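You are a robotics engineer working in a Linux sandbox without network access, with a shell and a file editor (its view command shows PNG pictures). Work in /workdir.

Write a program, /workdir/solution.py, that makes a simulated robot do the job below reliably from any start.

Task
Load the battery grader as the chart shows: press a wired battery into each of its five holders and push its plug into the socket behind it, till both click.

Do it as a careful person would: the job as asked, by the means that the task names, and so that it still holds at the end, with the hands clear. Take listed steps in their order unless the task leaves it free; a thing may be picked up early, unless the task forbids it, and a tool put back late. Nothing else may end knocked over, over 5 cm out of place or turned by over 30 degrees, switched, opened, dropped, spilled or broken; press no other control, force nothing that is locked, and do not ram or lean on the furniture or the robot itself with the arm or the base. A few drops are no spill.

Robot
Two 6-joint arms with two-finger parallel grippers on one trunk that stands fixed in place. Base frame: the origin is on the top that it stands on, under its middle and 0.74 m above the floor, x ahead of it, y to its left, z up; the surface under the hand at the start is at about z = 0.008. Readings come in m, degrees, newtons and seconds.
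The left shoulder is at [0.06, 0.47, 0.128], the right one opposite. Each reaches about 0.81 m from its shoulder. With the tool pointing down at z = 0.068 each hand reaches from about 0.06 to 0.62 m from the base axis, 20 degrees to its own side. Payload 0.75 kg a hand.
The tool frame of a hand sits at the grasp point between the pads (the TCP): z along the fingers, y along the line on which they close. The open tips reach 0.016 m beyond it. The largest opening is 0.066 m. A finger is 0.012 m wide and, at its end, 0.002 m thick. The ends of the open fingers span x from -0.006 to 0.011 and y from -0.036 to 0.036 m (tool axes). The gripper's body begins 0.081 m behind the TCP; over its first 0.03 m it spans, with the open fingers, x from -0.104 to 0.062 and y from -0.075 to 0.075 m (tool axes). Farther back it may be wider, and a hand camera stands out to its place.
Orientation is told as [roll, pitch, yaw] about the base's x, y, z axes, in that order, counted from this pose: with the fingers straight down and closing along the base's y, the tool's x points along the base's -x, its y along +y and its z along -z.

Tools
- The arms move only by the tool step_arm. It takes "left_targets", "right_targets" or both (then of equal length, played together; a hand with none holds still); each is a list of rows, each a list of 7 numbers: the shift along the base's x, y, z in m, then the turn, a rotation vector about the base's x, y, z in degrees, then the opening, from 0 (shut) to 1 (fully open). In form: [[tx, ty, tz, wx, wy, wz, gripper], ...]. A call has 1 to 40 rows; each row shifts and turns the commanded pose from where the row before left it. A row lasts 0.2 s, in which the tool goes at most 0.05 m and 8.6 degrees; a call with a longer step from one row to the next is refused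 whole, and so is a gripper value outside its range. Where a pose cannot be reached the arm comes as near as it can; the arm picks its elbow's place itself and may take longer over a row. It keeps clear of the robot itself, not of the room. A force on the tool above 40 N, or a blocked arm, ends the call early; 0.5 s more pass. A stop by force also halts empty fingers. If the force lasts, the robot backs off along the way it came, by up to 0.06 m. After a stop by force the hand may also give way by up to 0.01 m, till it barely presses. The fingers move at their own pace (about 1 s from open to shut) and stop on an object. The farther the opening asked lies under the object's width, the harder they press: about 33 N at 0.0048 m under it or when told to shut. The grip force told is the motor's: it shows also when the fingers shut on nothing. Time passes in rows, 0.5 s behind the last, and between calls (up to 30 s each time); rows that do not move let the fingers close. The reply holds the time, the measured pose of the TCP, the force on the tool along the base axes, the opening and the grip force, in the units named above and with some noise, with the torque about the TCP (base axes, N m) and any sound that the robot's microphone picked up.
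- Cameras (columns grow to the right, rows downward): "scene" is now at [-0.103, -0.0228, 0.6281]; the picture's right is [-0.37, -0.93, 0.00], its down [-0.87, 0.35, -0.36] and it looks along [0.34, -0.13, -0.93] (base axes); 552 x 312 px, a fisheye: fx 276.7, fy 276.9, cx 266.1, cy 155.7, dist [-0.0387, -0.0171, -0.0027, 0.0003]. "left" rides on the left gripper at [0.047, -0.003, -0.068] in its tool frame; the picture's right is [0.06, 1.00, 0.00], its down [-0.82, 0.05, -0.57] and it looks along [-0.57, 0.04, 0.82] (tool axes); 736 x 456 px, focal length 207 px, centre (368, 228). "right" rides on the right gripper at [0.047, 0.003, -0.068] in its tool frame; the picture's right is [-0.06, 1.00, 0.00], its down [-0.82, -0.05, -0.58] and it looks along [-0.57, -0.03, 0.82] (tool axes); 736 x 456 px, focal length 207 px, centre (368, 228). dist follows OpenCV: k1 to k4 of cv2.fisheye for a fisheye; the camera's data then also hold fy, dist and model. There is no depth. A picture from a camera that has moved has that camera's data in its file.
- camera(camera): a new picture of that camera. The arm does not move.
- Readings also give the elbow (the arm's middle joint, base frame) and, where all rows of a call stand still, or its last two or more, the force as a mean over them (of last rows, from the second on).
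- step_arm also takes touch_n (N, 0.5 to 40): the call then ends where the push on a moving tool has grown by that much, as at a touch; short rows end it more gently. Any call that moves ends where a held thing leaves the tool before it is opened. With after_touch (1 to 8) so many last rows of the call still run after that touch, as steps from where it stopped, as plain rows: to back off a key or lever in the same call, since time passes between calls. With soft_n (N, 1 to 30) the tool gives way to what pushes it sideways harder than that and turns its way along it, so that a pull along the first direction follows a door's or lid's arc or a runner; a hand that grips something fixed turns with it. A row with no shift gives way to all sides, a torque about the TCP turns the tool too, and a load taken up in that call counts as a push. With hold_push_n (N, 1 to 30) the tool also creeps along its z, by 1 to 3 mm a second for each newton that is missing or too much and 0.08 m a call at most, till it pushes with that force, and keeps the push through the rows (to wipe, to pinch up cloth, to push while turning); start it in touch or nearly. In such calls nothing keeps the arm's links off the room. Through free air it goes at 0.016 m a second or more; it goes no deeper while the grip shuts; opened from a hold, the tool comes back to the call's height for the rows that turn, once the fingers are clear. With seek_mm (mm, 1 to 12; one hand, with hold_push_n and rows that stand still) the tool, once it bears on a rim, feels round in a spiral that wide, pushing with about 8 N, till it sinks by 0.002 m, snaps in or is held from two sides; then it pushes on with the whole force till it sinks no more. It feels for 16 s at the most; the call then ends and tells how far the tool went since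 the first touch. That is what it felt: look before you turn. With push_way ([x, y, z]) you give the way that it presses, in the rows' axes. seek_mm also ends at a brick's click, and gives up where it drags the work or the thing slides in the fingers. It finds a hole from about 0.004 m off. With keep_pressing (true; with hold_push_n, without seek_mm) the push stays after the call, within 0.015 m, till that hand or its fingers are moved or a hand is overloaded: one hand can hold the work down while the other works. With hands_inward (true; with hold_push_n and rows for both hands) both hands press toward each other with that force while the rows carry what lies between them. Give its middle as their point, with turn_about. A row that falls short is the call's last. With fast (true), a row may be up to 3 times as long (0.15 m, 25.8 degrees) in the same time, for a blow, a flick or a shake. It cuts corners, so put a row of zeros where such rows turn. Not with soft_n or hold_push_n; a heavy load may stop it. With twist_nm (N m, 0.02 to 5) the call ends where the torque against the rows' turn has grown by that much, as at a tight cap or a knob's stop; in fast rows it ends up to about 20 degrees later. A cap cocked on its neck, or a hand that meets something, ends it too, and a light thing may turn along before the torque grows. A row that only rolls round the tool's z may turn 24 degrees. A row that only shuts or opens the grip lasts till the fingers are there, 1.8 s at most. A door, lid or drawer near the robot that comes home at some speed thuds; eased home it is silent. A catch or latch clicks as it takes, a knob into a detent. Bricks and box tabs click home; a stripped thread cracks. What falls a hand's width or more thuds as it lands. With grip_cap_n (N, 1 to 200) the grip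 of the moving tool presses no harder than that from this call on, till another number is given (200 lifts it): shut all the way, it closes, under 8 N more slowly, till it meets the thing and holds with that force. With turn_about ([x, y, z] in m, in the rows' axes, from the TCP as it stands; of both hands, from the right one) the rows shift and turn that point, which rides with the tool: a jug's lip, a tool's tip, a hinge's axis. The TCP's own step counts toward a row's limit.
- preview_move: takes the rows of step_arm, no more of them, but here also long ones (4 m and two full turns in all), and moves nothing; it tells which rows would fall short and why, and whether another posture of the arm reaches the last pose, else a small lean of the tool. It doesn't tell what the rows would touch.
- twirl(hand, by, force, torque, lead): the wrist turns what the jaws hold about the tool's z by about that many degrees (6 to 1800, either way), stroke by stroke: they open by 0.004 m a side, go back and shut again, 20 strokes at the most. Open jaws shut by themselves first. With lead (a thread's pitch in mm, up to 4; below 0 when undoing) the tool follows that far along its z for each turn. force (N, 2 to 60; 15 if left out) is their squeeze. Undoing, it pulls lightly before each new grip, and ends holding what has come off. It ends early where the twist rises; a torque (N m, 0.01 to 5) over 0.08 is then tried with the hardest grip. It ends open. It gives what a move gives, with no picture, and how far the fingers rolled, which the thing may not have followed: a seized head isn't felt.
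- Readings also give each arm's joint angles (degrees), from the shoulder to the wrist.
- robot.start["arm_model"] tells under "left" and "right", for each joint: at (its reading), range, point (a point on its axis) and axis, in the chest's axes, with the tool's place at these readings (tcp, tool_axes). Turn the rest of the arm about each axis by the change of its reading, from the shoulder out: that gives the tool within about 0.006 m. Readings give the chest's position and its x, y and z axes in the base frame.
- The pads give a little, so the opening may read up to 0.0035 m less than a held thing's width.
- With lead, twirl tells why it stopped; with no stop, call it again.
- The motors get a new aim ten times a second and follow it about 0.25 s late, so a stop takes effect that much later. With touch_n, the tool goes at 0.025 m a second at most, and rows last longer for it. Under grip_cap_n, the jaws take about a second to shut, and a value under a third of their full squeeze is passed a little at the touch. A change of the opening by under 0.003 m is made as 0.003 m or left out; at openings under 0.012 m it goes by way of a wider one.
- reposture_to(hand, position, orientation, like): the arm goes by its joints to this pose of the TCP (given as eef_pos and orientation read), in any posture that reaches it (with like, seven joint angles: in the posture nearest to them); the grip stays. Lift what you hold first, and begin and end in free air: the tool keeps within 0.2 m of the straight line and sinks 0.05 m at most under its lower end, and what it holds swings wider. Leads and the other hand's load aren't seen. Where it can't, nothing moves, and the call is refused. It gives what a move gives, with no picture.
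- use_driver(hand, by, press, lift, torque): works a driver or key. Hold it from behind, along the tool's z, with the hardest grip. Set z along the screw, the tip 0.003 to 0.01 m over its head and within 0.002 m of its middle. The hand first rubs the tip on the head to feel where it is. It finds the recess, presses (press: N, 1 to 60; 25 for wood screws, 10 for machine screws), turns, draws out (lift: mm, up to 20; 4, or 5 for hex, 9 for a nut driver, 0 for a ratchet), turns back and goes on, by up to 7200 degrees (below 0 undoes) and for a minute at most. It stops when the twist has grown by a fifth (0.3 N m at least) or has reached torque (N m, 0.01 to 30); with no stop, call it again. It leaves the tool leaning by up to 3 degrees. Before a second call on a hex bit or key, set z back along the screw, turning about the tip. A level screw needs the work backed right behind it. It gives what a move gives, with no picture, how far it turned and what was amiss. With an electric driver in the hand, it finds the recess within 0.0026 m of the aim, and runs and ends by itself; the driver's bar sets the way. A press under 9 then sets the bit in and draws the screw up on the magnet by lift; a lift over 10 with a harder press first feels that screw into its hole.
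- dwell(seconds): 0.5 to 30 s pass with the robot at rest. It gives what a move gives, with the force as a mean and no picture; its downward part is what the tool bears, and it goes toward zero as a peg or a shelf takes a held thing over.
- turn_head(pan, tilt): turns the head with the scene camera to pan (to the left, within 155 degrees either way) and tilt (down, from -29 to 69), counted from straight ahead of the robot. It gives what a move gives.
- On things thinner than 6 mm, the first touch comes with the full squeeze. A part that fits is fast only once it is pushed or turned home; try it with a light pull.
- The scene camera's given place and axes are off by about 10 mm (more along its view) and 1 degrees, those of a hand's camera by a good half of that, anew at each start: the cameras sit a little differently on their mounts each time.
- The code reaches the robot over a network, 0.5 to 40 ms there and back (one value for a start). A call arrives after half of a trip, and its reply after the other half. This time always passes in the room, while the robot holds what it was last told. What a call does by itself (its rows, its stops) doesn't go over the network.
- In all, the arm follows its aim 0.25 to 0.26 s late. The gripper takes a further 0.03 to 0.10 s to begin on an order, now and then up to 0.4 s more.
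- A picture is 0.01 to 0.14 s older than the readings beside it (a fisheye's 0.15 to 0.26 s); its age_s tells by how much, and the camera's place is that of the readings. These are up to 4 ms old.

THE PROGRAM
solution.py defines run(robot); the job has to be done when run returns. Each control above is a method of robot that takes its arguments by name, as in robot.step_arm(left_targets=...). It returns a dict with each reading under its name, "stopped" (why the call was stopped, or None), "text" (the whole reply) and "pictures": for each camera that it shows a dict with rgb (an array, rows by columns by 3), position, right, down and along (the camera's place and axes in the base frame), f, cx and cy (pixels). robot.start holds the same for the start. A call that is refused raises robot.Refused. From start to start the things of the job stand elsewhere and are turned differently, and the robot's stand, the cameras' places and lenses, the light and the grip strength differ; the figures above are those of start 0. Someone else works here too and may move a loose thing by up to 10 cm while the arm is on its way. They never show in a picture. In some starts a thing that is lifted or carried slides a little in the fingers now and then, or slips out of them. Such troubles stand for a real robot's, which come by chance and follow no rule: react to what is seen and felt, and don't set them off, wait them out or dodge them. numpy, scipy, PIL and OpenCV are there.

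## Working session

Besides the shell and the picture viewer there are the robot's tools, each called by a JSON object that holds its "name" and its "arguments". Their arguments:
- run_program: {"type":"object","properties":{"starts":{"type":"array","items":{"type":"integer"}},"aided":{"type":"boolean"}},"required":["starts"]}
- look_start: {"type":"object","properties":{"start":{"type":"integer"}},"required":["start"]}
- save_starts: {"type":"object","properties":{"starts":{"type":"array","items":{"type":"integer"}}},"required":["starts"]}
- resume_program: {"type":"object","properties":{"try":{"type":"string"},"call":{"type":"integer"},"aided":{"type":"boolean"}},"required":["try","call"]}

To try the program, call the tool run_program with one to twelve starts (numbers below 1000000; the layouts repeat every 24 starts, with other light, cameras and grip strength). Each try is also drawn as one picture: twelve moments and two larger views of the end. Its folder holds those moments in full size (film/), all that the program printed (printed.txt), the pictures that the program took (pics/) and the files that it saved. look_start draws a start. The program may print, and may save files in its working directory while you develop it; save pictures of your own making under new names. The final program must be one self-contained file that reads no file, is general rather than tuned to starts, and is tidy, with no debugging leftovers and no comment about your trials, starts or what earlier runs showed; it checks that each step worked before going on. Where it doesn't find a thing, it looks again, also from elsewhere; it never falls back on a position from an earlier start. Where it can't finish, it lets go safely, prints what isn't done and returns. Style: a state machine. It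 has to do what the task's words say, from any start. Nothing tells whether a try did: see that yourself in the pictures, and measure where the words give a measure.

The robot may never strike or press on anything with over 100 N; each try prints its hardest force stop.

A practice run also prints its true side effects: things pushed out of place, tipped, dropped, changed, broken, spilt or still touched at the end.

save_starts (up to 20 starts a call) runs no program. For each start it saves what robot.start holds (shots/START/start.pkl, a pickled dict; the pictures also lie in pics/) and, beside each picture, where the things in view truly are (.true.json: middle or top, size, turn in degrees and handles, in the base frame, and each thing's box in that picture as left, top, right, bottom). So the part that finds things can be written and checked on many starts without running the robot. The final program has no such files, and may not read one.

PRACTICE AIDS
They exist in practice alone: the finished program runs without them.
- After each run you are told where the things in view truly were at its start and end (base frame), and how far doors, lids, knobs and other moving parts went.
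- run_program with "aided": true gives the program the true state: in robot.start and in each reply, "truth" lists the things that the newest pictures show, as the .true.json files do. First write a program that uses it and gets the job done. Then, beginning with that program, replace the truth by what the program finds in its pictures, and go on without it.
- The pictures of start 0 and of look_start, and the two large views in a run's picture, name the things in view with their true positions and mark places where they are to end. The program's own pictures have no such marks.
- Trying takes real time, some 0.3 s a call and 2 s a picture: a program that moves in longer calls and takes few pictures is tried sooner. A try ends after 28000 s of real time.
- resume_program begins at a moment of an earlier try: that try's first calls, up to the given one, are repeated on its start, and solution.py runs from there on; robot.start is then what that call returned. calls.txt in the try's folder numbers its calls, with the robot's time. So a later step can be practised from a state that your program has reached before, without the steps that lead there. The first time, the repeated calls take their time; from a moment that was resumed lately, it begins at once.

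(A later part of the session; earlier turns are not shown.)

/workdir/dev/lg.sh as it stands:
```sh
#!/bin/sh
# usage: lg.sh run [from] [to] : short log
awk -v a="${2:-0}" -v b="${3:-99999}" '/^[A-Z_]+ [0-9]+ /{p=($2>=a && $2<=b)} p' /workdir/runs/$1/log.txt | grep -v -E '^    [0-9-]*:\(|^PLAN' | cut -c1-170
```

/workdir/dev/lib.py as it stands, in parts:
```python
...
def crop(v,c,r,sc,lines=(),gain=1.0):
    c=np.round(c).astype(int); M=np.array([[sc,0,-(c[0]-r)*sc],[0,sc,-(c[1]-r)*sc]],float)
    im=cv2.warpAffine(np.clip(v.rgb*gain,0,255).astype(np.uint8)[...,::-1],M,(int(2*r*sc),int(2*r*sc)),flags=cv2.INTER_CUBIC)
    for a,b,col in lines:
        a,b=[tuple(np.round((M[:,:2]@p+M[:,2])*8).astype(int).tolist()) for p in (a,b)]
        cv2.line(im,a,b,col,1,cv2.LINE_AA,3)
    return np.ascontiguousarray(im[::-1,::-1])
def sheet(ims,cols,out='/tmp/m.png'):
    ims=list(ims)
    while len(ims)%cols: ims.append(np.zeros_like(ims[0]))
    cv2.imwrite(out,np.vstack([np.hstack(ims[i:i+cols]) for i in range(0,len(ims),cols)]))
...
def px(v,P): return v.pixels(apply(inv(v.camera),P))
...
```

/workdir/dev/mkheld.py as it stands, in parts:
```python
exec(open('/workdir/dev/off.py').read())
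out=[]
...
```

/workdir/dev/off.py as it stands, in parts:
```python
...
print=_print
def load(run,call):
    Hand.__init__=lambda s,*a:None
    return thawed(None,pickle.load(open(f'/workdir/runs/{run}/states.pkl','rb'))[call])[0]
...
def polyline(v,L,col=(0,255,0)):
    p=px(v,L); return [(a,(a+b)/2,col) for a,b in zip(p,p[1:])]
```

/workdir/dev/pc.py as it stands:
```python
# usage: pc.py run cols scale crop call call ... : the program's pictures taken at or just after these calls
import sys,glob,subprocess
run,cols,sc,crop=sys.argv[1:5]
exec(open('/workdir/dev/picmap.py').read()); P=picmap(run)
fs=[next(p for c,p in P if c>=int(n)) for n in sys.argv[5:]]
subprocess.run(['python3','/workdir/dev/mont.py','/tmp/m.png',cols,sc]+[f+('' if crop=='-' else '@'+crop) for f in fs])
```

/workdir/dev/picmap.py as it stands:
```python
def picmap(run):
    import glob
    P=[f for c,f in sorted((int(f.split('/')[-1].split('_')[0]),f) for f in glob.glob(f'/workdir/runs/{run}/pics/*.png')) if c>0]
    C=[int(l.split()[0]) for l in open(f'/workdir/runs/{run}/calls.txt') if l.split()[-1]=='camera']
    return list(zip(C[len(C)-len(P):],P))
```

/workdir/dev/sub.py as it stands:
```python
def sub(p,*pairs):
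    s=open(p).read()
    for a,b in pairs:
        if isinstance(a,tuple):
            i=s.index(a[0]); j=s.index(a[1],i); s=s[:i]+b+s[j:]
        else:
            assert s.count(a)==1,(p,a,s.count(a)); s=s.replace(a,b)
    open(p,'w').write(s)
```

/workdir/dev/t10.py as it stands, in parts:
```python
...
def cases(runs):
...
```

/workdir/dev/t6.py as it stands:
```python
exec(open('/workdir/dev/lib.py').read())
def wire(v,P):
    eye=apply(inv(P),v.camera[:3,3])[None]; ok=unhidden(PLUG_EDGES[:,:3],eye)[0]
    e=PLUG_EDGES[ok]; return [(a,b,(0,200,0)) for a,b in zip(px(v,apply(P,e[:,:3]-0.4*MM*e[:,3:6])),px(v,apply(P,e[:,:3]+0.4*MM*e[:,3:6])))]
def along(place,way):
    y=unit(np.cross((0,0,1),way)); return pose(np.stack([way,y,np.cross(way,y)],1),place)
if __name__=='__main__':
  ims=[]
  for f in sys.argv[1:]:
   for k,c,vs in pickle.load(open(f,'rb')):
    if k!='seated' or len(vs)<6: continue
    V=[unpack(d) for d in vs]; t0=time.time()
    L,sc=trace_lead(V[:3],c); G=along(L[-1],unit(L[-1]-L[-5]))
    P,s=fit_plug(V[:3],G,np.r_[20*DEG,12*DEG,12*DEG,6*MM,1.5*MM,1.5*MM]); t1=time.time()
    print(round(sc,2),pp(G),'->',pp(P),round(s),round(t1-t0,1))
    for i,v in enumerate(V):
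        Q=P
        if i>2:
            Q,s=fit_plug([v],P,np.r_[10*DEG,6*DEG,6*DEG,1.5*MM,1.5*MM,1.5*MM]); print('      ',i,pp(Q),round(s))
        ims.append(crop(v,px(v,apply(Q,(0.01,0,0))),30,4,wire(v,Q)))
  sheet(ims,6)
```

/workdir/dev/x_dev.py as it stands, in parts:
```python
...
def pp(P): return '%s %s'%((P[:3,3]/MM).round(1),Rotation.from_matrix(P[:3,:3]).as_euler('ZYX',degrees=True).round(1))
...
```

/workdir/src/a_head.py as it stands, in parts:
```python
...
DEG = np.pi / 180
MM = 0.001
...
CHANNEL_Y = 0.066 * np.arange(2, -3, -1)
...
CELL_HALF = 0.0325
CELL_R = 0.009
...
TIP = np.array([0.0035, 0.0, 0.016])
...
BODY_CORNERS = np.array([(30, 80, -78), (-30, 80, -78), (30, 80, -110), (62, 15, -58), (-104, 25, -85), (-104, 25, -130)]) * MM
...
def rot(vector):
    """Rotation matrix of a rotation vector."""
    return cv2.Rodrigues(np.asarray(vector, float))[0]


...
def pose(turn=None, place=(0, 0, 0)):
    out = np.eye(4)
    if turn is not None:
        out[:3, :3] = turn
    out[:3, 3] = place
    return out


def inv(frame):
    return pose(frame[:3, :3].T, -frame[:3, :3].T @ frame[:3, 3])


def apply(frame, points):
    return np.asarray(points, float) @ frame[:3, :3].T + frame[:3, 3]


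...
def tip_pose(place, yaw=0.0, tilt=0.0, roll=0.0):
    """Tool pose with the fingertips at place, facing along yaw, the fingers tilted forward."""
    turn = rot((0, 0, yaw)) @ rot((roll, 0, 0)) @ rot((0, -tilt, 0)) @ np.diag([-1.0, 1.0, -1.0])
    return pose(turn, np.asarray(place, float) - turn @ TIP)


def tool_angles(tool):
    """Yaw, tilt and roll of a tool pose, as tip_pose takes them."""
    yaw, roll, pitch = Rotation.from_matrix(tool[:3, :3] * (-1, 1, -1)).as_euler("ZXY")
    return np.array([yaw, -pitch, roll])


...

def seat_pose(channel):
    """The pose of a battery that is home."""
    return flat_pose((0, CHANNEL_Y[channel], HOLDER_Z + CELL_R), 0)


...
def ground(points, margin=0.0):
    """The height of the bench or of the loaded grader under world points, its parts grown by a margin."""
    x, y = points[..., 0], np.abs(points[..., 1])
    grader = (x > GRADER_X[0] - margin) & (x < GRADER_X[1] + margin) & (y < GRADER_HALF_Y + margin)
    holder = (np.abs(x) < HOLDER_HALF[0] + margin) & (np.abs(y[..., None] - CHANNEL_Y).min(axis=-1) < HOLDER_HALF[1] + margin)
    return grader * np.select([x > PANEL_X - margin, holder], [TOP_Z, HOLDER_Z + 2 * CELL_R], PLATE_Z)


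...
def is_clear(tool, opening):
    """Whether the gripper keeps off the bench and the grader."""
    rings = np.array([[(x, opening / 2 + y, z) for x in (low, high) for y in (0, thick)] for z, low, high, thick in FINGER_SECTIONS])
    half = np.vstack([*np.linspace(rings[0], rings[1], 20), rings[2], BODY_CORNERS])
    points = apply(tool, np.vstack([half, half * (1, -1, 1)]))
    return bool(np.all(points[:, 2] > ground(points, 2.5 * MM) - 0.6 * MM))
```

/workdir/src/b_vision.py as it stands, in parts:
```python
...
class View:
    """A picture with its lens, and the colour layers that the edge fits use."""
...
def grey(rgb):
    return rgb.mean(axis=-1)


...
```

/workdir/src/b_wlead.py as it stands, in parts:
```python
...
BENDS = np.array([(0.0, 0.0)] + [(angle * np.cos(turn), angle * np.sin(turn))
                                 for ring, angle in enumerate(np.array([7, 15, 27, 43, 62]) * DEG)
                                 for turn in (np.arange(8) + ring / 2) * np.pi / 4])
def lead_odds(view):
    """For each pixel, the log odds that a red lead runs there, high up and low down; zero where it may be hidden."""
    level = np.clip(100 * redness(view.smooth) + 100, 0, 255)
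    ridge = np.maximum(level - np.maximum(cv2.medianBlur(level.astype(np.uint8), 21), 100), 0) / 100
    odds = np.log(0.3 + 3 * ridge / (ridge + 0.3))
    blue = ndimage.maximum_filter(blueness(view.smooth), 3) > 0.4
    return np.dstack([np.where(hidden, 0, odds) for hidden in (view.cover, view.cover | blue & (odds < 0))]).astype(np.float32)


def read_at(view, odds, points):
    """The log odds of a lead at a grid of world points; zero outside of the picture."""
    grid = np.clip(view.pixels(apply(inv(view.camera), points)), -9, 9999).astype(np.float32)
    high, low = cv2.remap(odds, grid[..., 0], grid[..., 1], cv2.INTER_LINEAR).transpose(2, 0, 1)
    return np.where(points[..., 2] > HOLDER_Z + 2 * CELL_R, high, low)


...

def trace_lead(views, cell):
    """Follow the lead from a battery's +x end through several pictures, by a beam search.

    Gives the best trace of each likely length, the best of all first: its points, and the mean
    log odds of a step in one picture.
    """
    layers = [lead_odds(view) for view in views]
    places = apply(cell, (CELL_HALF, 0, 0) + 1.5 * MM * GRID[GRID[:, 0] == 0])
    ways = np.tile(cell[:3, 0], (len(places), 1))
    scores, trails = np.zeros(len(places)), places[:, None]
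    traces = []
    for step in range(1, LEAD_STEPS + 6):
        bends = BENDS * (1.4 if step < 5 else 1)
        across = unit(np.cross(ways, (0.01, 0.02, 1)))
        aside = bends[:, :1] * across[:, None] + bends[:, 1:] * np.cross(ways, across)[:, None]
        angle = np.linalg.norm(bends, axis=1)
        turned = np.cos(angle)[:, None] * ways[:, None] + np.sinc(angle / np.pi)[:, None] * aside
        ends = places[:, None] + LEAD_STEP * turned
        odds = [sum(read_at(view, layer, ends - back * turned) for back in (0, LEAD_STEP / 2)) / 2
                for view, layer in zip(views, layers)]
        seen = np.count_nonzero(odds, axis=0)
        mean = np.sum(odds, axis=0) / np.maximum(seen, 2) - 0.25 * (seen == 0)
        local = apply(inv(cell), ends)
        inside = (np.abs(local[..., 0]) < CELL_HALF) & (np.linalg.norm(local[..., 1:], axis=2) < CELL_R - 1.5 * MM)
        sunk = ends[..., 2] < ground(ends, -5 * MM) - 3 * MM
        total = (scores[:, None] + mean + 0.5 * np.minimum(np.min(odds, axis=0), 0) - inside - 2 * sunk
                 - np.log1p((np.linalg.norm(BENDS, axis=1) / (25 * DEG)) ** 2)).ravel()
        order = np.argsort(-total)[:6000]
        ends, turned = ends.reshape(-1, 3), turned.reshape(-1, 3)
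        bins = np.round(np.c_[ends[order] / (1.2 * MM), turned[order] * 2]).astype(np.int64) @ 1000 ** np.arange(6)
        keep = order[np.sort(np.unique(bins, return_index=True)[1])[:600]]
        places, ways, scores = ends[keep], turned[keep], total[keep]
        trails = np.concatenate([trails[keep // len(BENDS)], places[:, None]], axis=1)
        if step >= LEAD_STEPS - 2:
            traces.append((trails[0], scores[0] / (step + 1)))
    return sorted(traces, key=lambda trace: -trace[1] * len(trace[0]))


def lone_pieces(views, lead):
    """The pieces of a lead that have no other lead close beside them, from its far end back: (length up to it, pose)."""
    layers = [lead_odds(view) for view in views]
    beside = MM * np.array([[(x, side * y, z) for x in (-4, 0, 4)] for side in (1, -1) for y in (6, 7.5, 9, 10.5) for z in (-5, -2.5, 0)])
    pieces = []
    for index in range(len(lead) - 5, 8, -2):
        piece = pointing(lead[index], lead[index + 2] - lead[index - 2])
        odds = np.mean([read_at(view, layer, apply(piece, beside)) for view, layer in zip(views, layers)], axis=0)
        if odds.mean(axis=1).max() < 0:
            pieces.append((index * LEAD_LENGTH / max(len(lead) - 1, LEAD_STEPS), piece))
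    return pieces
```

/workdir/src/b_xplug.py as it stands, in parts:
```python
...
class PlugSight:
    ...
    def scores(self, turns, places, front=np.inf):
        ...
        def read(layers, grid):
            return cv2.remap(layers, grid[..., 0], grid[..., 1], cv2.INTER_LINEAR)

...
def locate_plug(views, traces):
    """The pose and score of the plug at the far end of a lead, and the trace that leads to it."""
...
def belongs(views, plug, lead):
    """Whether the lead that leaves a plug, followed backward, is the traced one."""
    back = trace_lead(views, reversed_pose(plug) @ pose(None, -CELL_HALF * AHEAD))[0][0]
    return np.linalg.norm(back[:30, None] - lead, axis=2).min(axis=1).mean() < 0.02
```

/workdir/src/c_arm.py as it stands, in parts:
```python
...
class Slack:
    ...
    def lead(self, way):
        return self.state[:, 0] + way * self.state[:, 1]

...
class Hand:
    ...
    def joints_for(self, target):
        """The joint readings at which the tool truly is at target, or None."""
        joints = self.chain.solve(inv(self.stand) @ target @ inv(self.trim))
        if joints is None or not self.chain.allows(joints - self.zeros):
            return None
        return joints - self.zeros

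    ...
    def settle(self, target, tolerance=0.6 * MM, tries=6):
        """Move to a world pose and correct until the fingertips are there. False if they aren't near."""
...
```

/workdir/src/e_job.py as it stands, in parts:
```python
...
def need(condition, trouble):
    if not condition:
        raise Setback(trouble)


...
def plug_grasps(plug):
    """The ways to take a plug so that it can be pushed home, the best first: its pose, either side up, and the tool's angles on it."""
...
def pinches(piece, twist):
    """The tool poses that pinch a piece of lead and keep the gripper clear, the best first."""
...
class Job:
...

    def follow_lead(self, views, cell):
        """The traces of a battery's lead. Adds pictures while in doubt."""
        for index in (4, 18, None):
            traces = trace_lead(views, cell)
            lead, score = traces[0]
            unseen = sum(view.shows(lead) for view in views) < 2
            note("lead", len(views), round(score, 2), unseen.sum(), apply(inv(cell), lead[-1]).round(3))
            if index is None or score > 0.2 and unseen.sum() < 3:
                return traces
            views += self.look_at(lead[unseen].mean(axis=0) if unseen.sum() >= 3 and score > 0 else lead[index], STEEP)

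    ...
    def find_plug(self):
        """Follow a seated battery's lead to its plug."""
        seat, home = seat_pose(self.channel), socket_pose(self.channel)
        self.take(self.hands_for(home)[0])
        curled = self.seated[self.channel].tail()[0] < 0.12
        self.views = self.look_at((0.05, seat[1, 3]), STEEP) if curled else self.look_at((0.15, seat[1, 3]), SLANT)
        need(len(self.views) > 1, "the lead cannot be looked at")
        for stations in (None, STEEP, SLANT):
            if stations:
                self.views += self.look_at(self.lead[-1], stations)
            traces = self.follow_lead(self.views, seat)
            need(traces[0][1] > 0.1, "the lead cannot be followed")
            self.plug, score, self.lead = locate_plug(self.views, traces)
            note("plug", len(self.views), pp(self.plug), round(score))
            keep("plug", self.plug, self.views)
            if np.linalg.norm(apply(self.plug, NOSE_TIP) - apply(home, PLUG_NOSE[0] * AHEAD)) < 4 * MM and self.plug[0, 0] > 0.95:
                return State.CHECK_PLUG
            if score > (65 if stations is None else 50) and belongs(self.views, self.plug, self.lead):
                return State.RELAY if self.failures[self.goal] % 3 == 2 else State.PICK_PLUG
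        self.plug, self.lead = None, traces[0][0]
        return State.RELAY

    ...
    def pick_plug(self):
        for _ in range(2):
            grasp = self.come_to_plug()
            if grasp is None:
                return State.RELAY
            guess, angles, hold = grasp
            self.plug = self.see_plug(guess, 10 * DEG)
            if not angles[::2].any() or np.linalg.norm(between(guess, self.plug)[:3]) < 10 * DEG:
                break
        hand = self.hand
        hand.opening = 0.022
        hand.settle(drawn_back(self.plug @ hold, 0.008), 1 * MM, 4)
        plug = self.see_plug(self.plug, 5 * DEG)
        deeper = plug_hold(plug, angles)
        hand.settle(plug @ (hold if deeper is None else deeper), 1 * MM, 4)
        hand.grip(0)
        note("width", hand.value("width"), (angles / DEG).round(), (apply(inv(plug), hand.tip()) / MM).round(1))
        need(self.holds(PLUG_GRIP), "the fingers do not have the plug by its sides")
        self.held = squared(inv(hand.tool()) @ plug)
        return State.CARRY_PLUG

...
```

View /tmp/m.png

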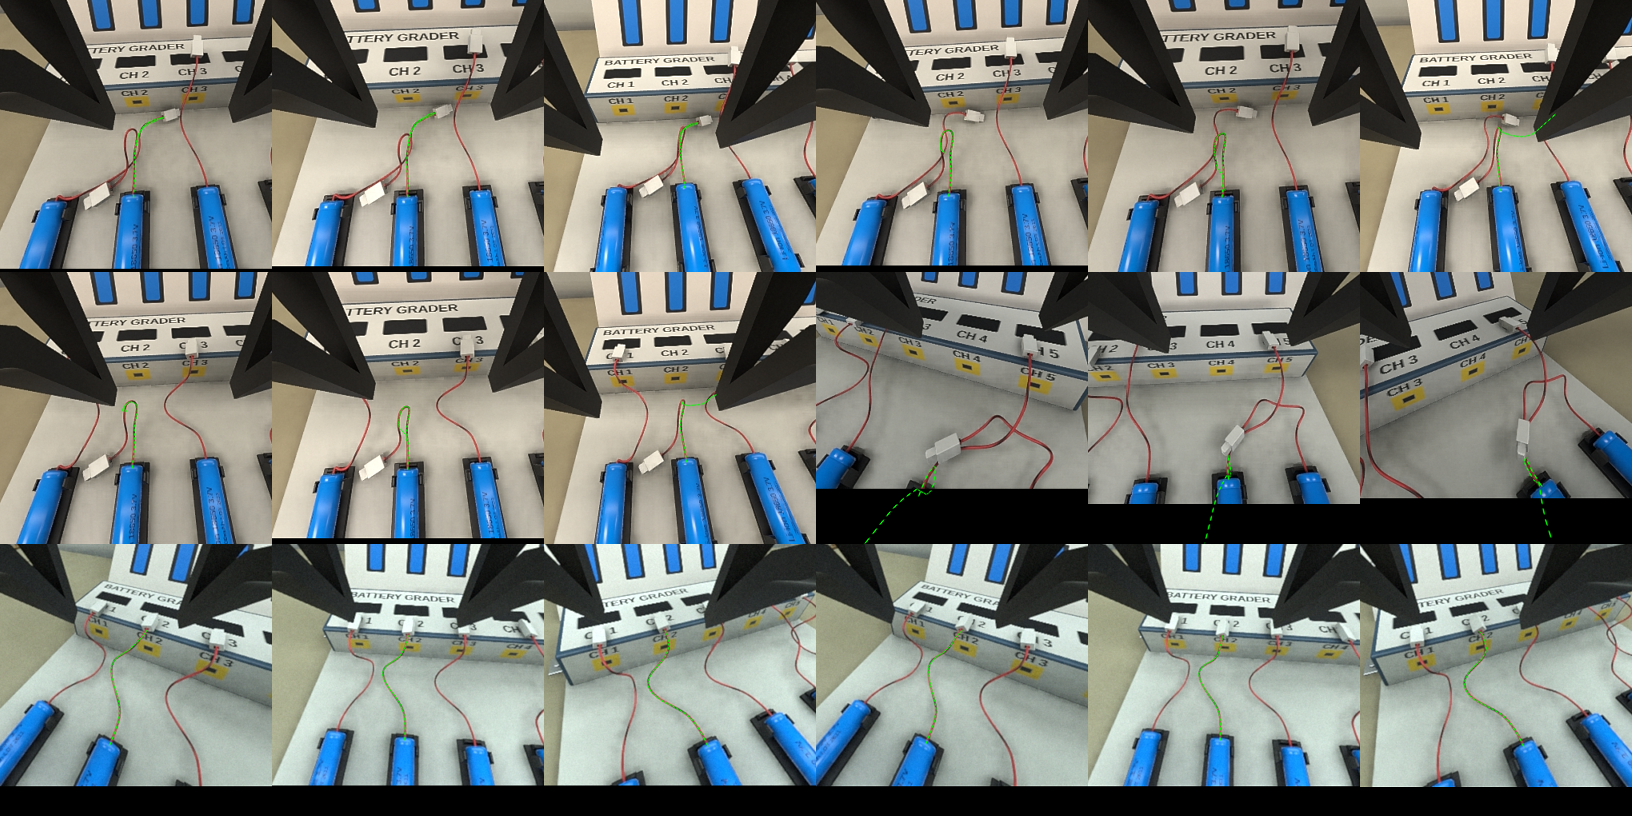

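```bash
cd /workdir; cp /tmp/cases.pkl dev/cases.pkl; cat > /tmp/t.py <<'E'
exec(open('/workdir/dev/off.py').read())
def mv(d): v=View.__new__(View); v.__dict__.update(d); return v
C=[(r,k,c,[mv(d) for d in V]) for r,k,c,V in pickle.load(open('/workdir/dev/cases.pkl','rb'))]
src=open('/workdir/src/b_wlead.py').read()
exec(src.replace('[:6000]','[:60000]').replace('[:600]','[:6000]').replace("traces.append((trails[0], scores[0] / (step + 1)))","traces.append((trails[0], scores[0] / (step + 1)))"))
ims=[]
for r,k,c,V in C[1:4]:
    for n in (3,9):
        L,sc=trace_lead(V[:n],seat_pose(c))[0]; print(r,k,n,round(sc,2),(L[::4]/MM).round().astype(int).tolist())
    for v in V[:9:2][:5]: ims.append(crop(v,px(v,(0.075,CHANNEL_Y[c],0.02)),65,2.4,polyline(v,L)))
sheet(ims,5)
D=pickle.load(open('/workdir/runs/050_start13/data.pkl','rb'))
d=min((vs[0] for t,P,vs in D if vs[0]['side']=='right'),key=lambda d:abs(d['n']-1340))
for t in d['truth']:
    if 'lead' in t['name']: print(t['name'],(apply(d['stand'],t.get('corners',t['centre']))/MM).round().astype(int).tolist(),t.get('top_z'))
E
python3 /tmp/t.py
```

```text
050_start13 533 3 0.4 [[32, 68, 17], [48, 67, 16], [63, 67, 22], [74, 65, 33], [81, 62, 47], [76, 66, 61], [64, 67, 63], [59, 69, 49], [56, 71, 33], [53, 75, 18], [48, 83, 5]]
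050_start13 533 9 0.43 [[32, 66, 17], [48, 67, 18], [63, 67, 25], [75, 64, 34], [82, 64, 48], [74, 67, 60], [65, 71, 48], [59, 72, 33], [52, 75, 20], [46, 85, 8]]
050_start13 1293 3 0.38 [[32, 66, 23], [49, 66, 23], [64, 66, 23], [80, 66, 27], [84, 65, 40], [79, 66, 55], [67, 68, 65], [61, 69, 51], [57, 71, 35], [52, 75, 21], [47, 83, 8]]
050_start13 1293 9 0.41 [[32, 66, 17], [48, 67, 18], [63, 67, 23], [77, 65, 30], [81, 62, 46], [76, 66, 60], [68, 70, 55], [62, 72, 40], [55, 73, 26], [48, 80, 14]]
050_start22 2457 3 -0.18 [[32, -66, 17], [45, -67, 21], [30, -65, 27], [14, -63, 29], [-1, -62, 31], [-17, -60, 33], [-33, -59, 35], [-49, -57, 37], [-65, -56, 39]]
050_start22 2457 9 -0.15 [[32, -66, 17], [45, -67, 21], [31, -63, 28], [16, -59, 27], [0, -57, 24], [-15, -55, 20], [-31, -56, 18], [-47, -56, 16], [-62, -55, 14]]
red battery lead [[42, -9, 22], [42, -9, 22], [129, -6, 67], [98, 25, 32]] 0.066
white lead plug [141, -9, 67] None
red battery lead [[44, 123, 22], [52, 107, 24], [143, 121, 66], [143, 121, 66]] 0.065
white lead plug [155, 120, 66] None
red battery lead [[43, 57, 22], [91, 53, 46], [91, 53, 52], [51, 81, 16]] 0.059
red battery lead [[38, -75, 22], [96, -113, 37], [130, -81, 67], [38, -75, 22]] 0.066
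white lead plug [142, -80, 68] None
red battery lead [[38, -141, 22], [127, -147, 65], [107, -121, 29], [38, -141, 22]] 0.064
white lead plug [139, -146, 65] None
```

View /tmp/m.png

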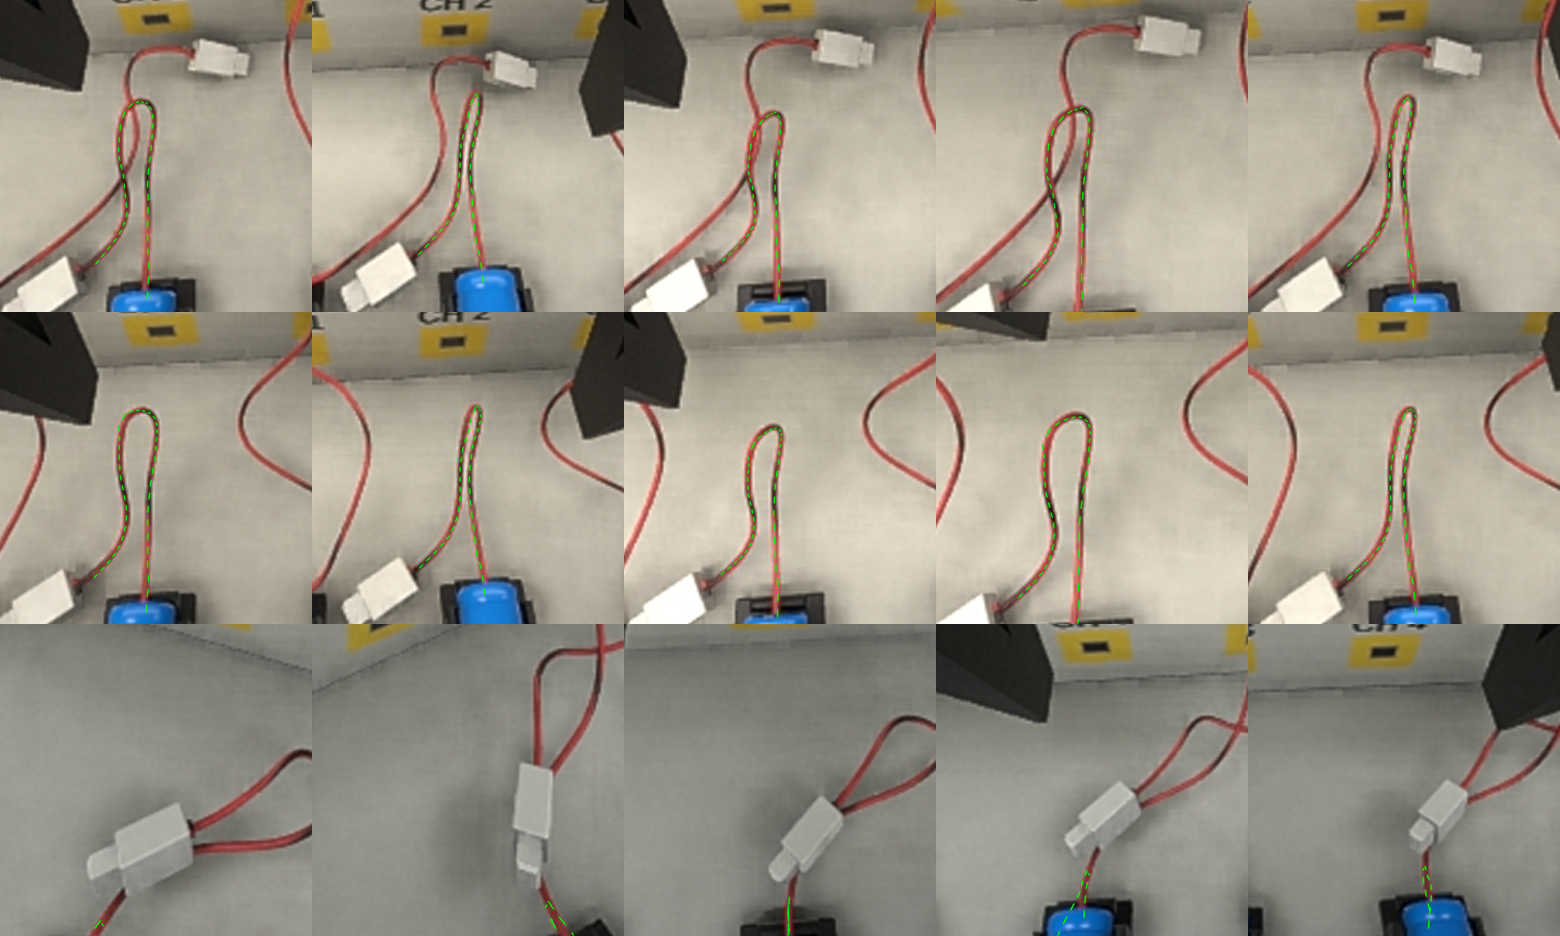

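```bash
cd /workdir; python3 dev/pc.py 050_start13 2 1.1 - 419 421; sed -n '420,426p' runs/050_start13/calls.txt; cat > /tmp/t.py <<'E'
exec(open('/workdir/dev/off.py').read())
for tip,r,op in (([100.1,25.9,29.3],[35.5,-45.3,-68.1],0.0),([105,28.6,28.2],[35.1,-43.5,-67.7],0)):
    R=rot(np.array(r)*DEG)@np.diag([-1.,1,-1]); T=pose(R,np.array(tip)*MM-R@TIP); print(tool_angles(T)/DEG)
    P=apply(T,np.vstack([BODY_CORNERS,BODY_CORNERS*(1,-1,1)])); print((P/MM).round().tolist())
    j=load('050_start13',415); h=j.hands['left']; q=h.joints_for(T); print(q/DEG, (j.hands['right'].tip()/MM).round())
E
python3 /tmp/t.py; ls runs/050_start13/film | head -20
```

```text
420 471.8 s step_arm
421 471.9 s camera
422 473.9 s step_arm
423 475.1 s step_arm
424 476.2 s step_arm
425 477.3 s step_arm
426 478.8 s step_arm
[-64.5181  19.4675  51.3044]
[[65.0, 71.0, 142.0], [75.0, 14.0, 154.0], [39.0, 71.0, 160.0], [39.0, 85.0, 72.0], [51.0, -72.0, 131.0], [15.0, -73.0, 157.0], [-25.0, 28.0, 17.0], [-15.0, -29.0, 29.0], [-51.0, 28.0, 36.0], [22.0, 77.0, 49.0], [23.0, -86.0, 92.0], [-14.0, -87.0, 118.0]]
[ 74.4921  51.7583  59.7209 -58.2671  66.4913  27.1349] [   1. -404.  205.]
[-64.6712  18.0342  50.0744]
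[[72.0, 73.0, 142.0], [83.0, 15.0, 154.0], [47.0, 72.0, 161.0], [44.0, 87.0, 73.0], [60.0, -71.0, 130.0], [25.0, -73.0, 158.0], [-21.0, 29.0, 19.0], [-9.0, -29.0, 31.0], [-46.0, 28.0, 38.0], [26.0, 78.0, 50.0], [31.0, -85.0, 92.0], [-4.0, -86.0, 119.0]]
[ 73.6705  52.1853  58.1941 -56.2145  67.1426  25.2802] [   1. -404.  205.]
00_0s.png
01_83s.png
02_165s.png
03_356s.png
04_545s.png
05_841s.png
06_1147s.png
07_1655s.png
08_1932s.png
09_2376s.png
10_2781s.png
11_3306s.png
```

View /tmp/m.png

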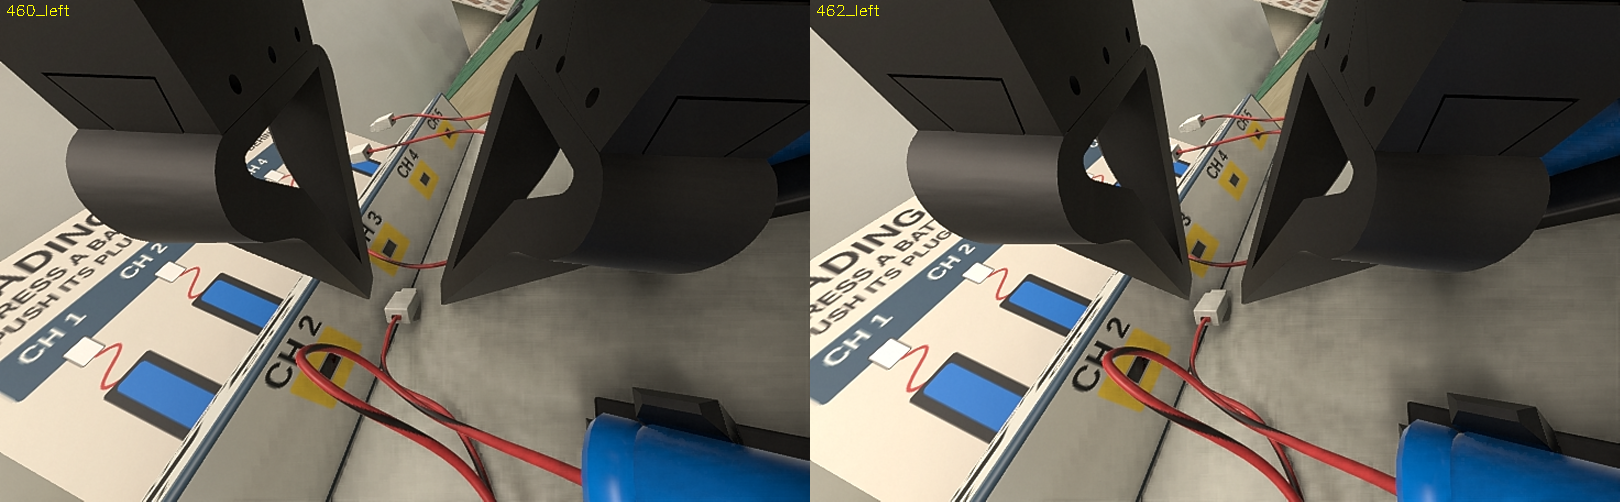

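```bash
cd /workdir; cp src/b_wlead.py /tmp/old_wlead.py; cat > /tmp/ed.py <<'E'
exec(open('/workdir/dev/sub.py').read())
sub('/workdir/src/a_head.py',
("""    half = np.vstack([*np.linspace(rings[0], rings[1], 20), rings[2], BODY_CORNERS])
""","""    parts = np.vstack(rings[:2]), np.vstack(rings[1:]), BODY_CORNERS
    half = np.vstack([np.linspace(*part[np.array(np.triu_indices(len(part), 1))], 16).reshape(-1, 3) for part in parts])
"""))
sub('/workdir/src/b_wlead.py',
("""    ridge = np.maximum(level - np.maximum(cv2.medianBlur(level.astype(np.uint8), 21), 100), 0) / 100
""","""    neutral = min(np.median(level[grey(view.smooth) >= grey(view.smooth).mean()]), 100)
    ridge = np.maximum(level - np.maximum(cv2.medianBlur(level.astype(np.uint8), 21), neutral), 0) / 100
"""),
("def trace_lead(views, cell):","def trace_lead(views, cell, thorough=False):"),
("    log odds of a step in one picture.\n","    log odds of a step in one picture. A thorough search is wider, and also goes on under what covers the lead.\n"),
("    scores, trails = np.zeros(len(places)), places[:, None]\n","    scores, trails, covered = np.zeros(len(places)), places[:, None], np.zeros(len(places), bool)\n    beam = 2500 if thorough else 500\n"),
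(("        mean = np.sum(odds","        trails = np.concatenate"),'''        gain = np.sum(odds, axis=0) / np.maximum(seen, 2) - 0.25 * (seen == 0) + 0.5 * np.minimum(np.min(odds, axis=0), 0)
        missed = gain < -0.4
        gain[missed & covered[:, None] & thorough] = -0.4
        local = apply(inv(cell), ends)
        inside = (np.abs(local[..., 0]) < CELL_HALF) & (np.linalg.norm(local[..., 1:], axis=2) < CELL_R - 1.5 * MM)
        sunk = ends[..., 2] < ground(ends, -5 * MM) - 3 * MM
        total = (scores[:, None] + gain - inside - 2 * sunk - np.log1p((np.linalg.norm(BENDS, axis=1) / (25 * DEG)) ** 2)).ravel()
        order = np.argsort(-total)[:30 * beam]
        ends, turned = ends.reshape(-1, 3), turned.reshape(-1, 3)
        bins = (np.round(np.c_[ends[order] / size, turned[order] * 2]).astype(np.int64) @ 1000 ** np.arange(6) for size in (1.2 * MM, 5 * MM))
        keep = order[np.union1d(*(np.sort(np.unique(labels, return_index=True)[1])[:beam] for labels in bins))]
        places, ways, scores, covered = ends[keep], turned[keep], total[keep], missed.ravel()[keep]
'''),
("""        odds = np.mean([read_at(view, layer, apply(piece, beside)) for view, layer in zip(views, layers)], axis=0)
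        if odds.mean(axis=1).max() < 0:
""","""        own, others = (np.mean([read_at(view, layer, points) for view, layer in zip(views, layers)], axis=(0, 2)).max()
                       for points in (lead[None, index - 1:index + 2], apply(piece, beside)))
        if others < 0 < own:
"""))
E
python3 /tmp/ed.py; cat > /tmp/t.py <<'E'
exec(open('/workdir/dev/off.py').read())
def mv(d): v=View.__new__(View); v.__dict__.update(d); return v
C=[(r,k,c,[mv(d) for d in V]) for r,k,c,V in pickle.load(open('/workdir/dev/cases.pkl','rb'))]
for r,k,c,V in C:
    o=[]
    for n,th in ((3,False),(6,False),(6,True)):
        t=time.time(); L,sc=trace_lead(V[:n],seat_pose(c),th)[0]; o+=[round(sc,2),(L[-1]/MM).round().astype(int),'%.1fs |'%(time.time()-t)]
    print(r,k,*o)
t=time.time(); [is_clear(tip_pose((0,0,0.1)),0.02) for _ in range(100)]; print((time.time()-t)*10,'ms')
E
python3 /tmp/t.py
```

```text
050_start13 464 0.44 [66 66 24] 1.7s | 0.37 [64 69 17] 2.6s | 0.45 [ 39 112  14] 10.5s |
050_start13 533 0.38 [44 88  5] 1.6s | 0.38 [48 84  5] 2.5s | 0.39 [45 87  5] 9.6s |
050_start13 1293 0.37 [43 90  5] 1.5s | 0.39 [44 88  7] 2.5s | 0.39 [44 89  6] 9.7s |
050_start22 2457 -0.19 [-76 -42  29] 1.9s | -0.16 [-60 -55  16] 2.9s | 0.4 [ 133 -124   66] 8.9s |
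050_start4 2244 0.32 [122  68  66] 1.0s | 0.25 [129  68  58] 1.5s | 0.26 [128  68  58] 6.8s |
050_start4 3108 0.32 [126  69  60] 1.0s | 0.24 [126  69  58] 1.5s | 0.24 [125  70  58] 7.1s |
0.4375910758972168 ms
```

```bash
cd /workdir; cat > /tmp/ed.py <<'E'
exec(open('/workdir/dev/sub.py').read())
sub('/workdir/src/b_wlead.py',
("def trace_lead(views, cell, thorough=False):","def trace_lead(views, cell, thorough=False, others=()):"),
('''by a beam search.
''','''by a beam search, past the traces of others.
'''),
("""    layers = [lead_odds(view) for view in views]
    places = apply(cell, (CELL""","""    layers = [lead_odds(view) for view in views]
    for (view, layer), other in product(zip(views, layers), others):
        pixels = np.clip(view.pixels(apply(inv(view.camera), other)), -9999, 9999)
        cv2.polylines(layer, [pixels.round().astype(np.int32)], False, (0, 0), 5)
    places = apply(cell, (CELL"""),
("def lone_pieces(",'''def trace_own_lead(views, cell, rivals, thorough):
    """The traces of a battery's lead, without what the lead of a rival battery accounts for better."""
    traces = trace_lead(views, cell, thorough)
    lead, score = traces[0]
    others = [other for other, better in (trace_lead(views, rival)[0] for rival in rivals)
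              if better > score and np.count_nonzero(gaps_between(lead, other) < 5 * MM) > 4]
    return trace_lead(views, cell, True, others) if others else traces


def lone_pieces('''))
sub('/workdir/src/a_head.py',("def seat_pose(",'''def gaps_between(points, others):
    """How far each of the points is from the nearest of the others."""
    return np.linalg.norm(points[:, None] - others, axis=2).min(axis=1)


def seat_pose('''))
sub('/workdir/src/b_xplug.py',("np.linalg.norm(back[:30, None] - lead, axis=2).min(axis=1).mean()","gaps_between(back[:30], lead).mean()"))
sub('/workdir/src/e_job.py',
("def follow_lead(self, views, cell):","def follow_lead(self, views, cell, rivals=()):"),
("            traces = trace_lead(views, cell)\n","            traces = trace_own_lead(views, cell, rivals, thorough=len(views) > 5)\n"),
("""            traces = self.follow_lead(self.views, seat)
            need(traces[0][1] > 0.1, "the lead cannot be followed")
""","""            traces = self.follow_lead(self.views, seat, [seat_pose(other) for other in self.seated if abs(other - self.channel) == 1])
"""),
("        hand.settle(plug @ (hold if deeper is None else deeper), 1 * MM, 4)\n","""        need(hand.settle(plug @ (hold if deeper is None else deeper), 1 * MM, 4), "the fingers do not get around the plug")\n"""))
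E
python3 /tmp/ed.py; cat > /tmp/t.py <<'E'
exec(open('/workdir/dev/off.py').read())
def mv(d): v=View.__new__(View); v.__dict__.update(d); return v
C=[(r,k,c,[mv(d) for d in V]) for r,k,c,V in pickle.load(open('/workdir/dev/cases.pkl','rb'))]
for r,k,c,V in C[:4]:
    o=[]
    for n,th in ((3,False),(6,True)):
        t=time.time(); T=trace_own_lead(V[:n],seat_pose(c),[seat_pose(c-1),seat_pose(c+1)],th); L,sc=T[0]; o+=[round(sc,2),(L[-1]/MM).round().astype(int),'%.1fs |'%(time.time()-t)]
    P,s,L=locate_plug(V[:6],T)
    print(r,k,*o,pp(P),round(s),belongs(V[:6],P,L),len(plug_grasps(P)),[round(l,3) for l,p in lone_pieces(V[:6],L) if list(pinches(p,0))])
E
python3 /tmp/t.py; dev/lg.sh 050_start17 0 4000 | grep -E "stopped|^[A-Z_]+:|heard: [^s]" | cut -c1-110 | grep -v "too near" | head -50
```

```text
050_start13 464 0.34 [73 68 17] 9.0s | 0.45 [ 39 112  14] 12.5s | [42.1 89.  13.4] [119.3   5.8   2.6] 145 True 1 [0.121, 0.097, 0.09, 0.082, 0.074, 0.066, 0.051, 0.043, 0.035]
050_start13 533 0.38 [44 88  5] 5.1s | 0.39 [45 87  5] 13.9s | [42.  89.3  9.5] [116.9   6.5  -0.3] 162 True 2 [0.102, 0.095, 0.088, 0.081, 0.074, 0.067]
050_start13 1293 0.37 [43 90  5] 3.8s | 0.39 [44 89  6] 13.4s | [41.6 90.   9.6] [120.3   0.4   5.5] 195 True 1 [0.094, 0.086, 0.079, 0.072, 0.065, 0.058, 0.05, 0.043, 0.036]
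050_start22 2457 -0.19 [-76 -42  29] 3.6s | 0.4 [ 133 -124   66] 10.3s | [ 131.2 -123.1   65.8] [4.7 6.2 6.2] 95 True 59 [0.128, 0.12, 0.112, 0.104, 0.096, 0.088, 0.08, 0.072, 0.064, 0.056]
   [332] ['stopped in row 1 (left hand): the force on the tool passed its limit at 40 N (the readings are from
PICK_PLUG: the fingers missed the plug
PICK_PLUG: the plug is no longer where it was
PICK_PLUG: the plug is no longer where it was
PICK_PLUG: the plug is no longer where it was
RELAY: the lead is caught
PICK_PLUG: the plug is no longer where it was
   [2136] ['heard: pop']
RELAY: the fingers do not get to the lead
CHECK_CELL: the battery has left its holder
   [2269] ['stopped in row 4 (right hand): the force on the tool passed its limit at 52 N (the readings are fr
PICK_CELL: the fingers do not get around the battery
PICK_CELL: the way to the battery is blocked
PICK_CELL: the way to the battery is blocked
   [2380] ['stopped in row 5 (right hand): the force on the tool passed its limit at 40 N (the readings are fr
   [2382] ['stopped in row 5 (right hand): the force on the tool passed its limit at 42 N (the readings are fr
   [2383] ['stopped in row 5 (right hand): the force on the tool passed its limit at 55 N (the readings are fr
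PICK_CELL: the fingers do not get around the battery
   [2444] ['stopped in row 4 (right hand): the force on the tool passed its limit at 45 N (the readings are fr
   [2446] ['stopped in row 5 (right hand): the force on the tool passed its limit at 44 N (the readings are fr
   [2447] ['stopped in row 4 (right hand): the force on the tool passed its limit at 49 N (the readings are fr
PICK_CELL: the fingers do not get around the battery
PICK_CELL: the way to the battery is blocked
   [2533] ['stopped in row 5 (right hand): the force on the tool passed its limit at 41 N (the readings are fr
   [2536] ['stopped in row 4 (right hand): the force on the tool passed its limit at 52 N (the readings are fr
PICK_CELL: the fingers do not get around the battery
   [2563] ['stopped in row 4 (right hand): the force on the tool passed its limit at 44 N (the readings are fr
   [2565] ['stopped in row 5 (right hand): the force on the tool passed its limit at 40 N (the readings are fr
   [2566] ['stopped in row 4 (right hand): the force on the tool passed its limit at 49 N (the readings are fr
PICK_CELL: the fingers do not get around the battery
TOUCH_PANEL: the plug does not get to the panel
TOUCH_PANEL: the plug does not click into its socket
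```

```bash
cd /workdir; dev/lg.sh 050_start22 2120 2640 | grep -v -E "held plug|touch|^TOUCH_PANEL [0-9]|seat|CHECK_CELL|tip" | cut -c1-130
```

```text
FIND_PLUG 2132 left 0
    lead 3 0.58 0 [0.133 0.005 0.048]
    plug 3 [131.9 138.1  67.2] [ -6.7   1.5 -47.3] 106
PICK_PLUG 2141 left 0
    pregrasp [132.4 138.1  67.2] [ -7.8   4.7 -46. ] 58 [28. 30. 12.] [ 9.  0. -3.]
    pregrasp [132.4 138.1  67.8] [ -6.3   7.  -45.3] 56 [28. 30. 12.] [ 9.  0. -3.]
    width 0.011
CARRY_PLUG 2153 left 0
TOUCH_PANEL: the fingers hold the plug too near to its nose
FIND_PLUG 2202 left 1
    lead 3 0.53 0 [0.127 0.002 0.036]
    plug 3 [120.8  69.3  64.7] [-1.   2.2  4.8] 107
PICK_PLUG 2212 left 1
    pregrasp [120.3  69.2  64.4] [-0.3 -0.1  0.4] 28 [-15.  30.   0.] [ 7.   0.  -4.5]
    pregrasp [121.   69.3  64.8] [-1.8  4.5  3.2] 45 [-15.  30.   0.] [ 9.  0. -3.]
    width 0.011
CARRY_PLUG 2225 left 1
TOUCH_PANEL: the fingers hold the plug too near to its nose
FIND_PLUG 2309 left 1
    lead 3 0.54 0 [0.126 0.002 0.039]
    plug 3 [121.4  68.5  65.1] [-1.   3.9  0.4] 105
RELAY 2318 left 1
    pinch 0.128 [107.7  67.8  65.2] [12.9 -7.4 -0. ] [ 13.   7. -25.] [  0.  20. -25.]
FIND_PLUG 2338 left 1
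    lead 3 0.55 0 [0.127 0.005 0.039]
    plug 3 [122.2  70.7  64.6] [ 1.1  1.8 -0.2] 110
PICK_PLUG 2348 left 1
    pregrasp [122.8  70.4  64.1] [ 2.9  1.4 -2.3] 36 [ 0. 30.  0.] [ 9.  0. -3.]
    pregrasp [123.1  70.6  64.2] [1.9 4.6 1.6] 39 [ 0. 30.  0.] [ 9.   0.  -1.5]
    width 0.0106
CARRY_PLUG 2359 left 1
TOUCH_PANEL: the fingers hold the plug too near to its nose
FIND_PLUG 2457 right 3
    lead 3 -0.27 19 [-0.026  0.053  0.006]
    lead 6 -0.31 0 [-0.009  0.01   0.004]
    lead 9 -0.29 0 [-0.003  0.01   0.002]
FIND_PLUG: the lead cannot be followed
FIND_PLUG 2495 right 3
    lead 3 -0.31 21 [-0.049 -0.05  -0.014]
    lead 6 -0.32 0 [-0.006  0.01   0.001]
    lead 9 -0.29 0 [-0.006  0.01   0.004]
FIND_PLUG: the lead cannot be followed
FIND_PLUG 2533 right 2
    lead 3 0.57 0 [0.157 0.029 0.037]
    plug 3 [146.9  25.4  67.4] [  0.6  -2.5 -37.8] 66
PICK_PLUG 2543 right 2
    pregrasp [146.4  25.7  67.1] [ -0.5   1.4 -37.6] 41 [ 0. 30. 24.] [ 9.   0.  -4.5]
    pregrasp [147.6  25.8  67. ] [  1.1   2.6 -41.7] 37 [ 0. 30. 24.] [ 9.  0. -3.]
    width 0.011
CARRY_PLUG 2559 left 2
TOUCH_PANEL: the fingers hold the plug too near to its nose
FIND_PLUG 2627 right 2
    lead 3 0.56 0 [0.067 0.02  0.084]
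    plug 3 [65.9 13.7 99.4] [118.9 -36.3  62.5] -12
    lead 6 0.49 0 [0.125 0.008 0.036]
    plug 6 [119.4   7.3  64.9] [ -5.7   0.4 -18.9] 124
```

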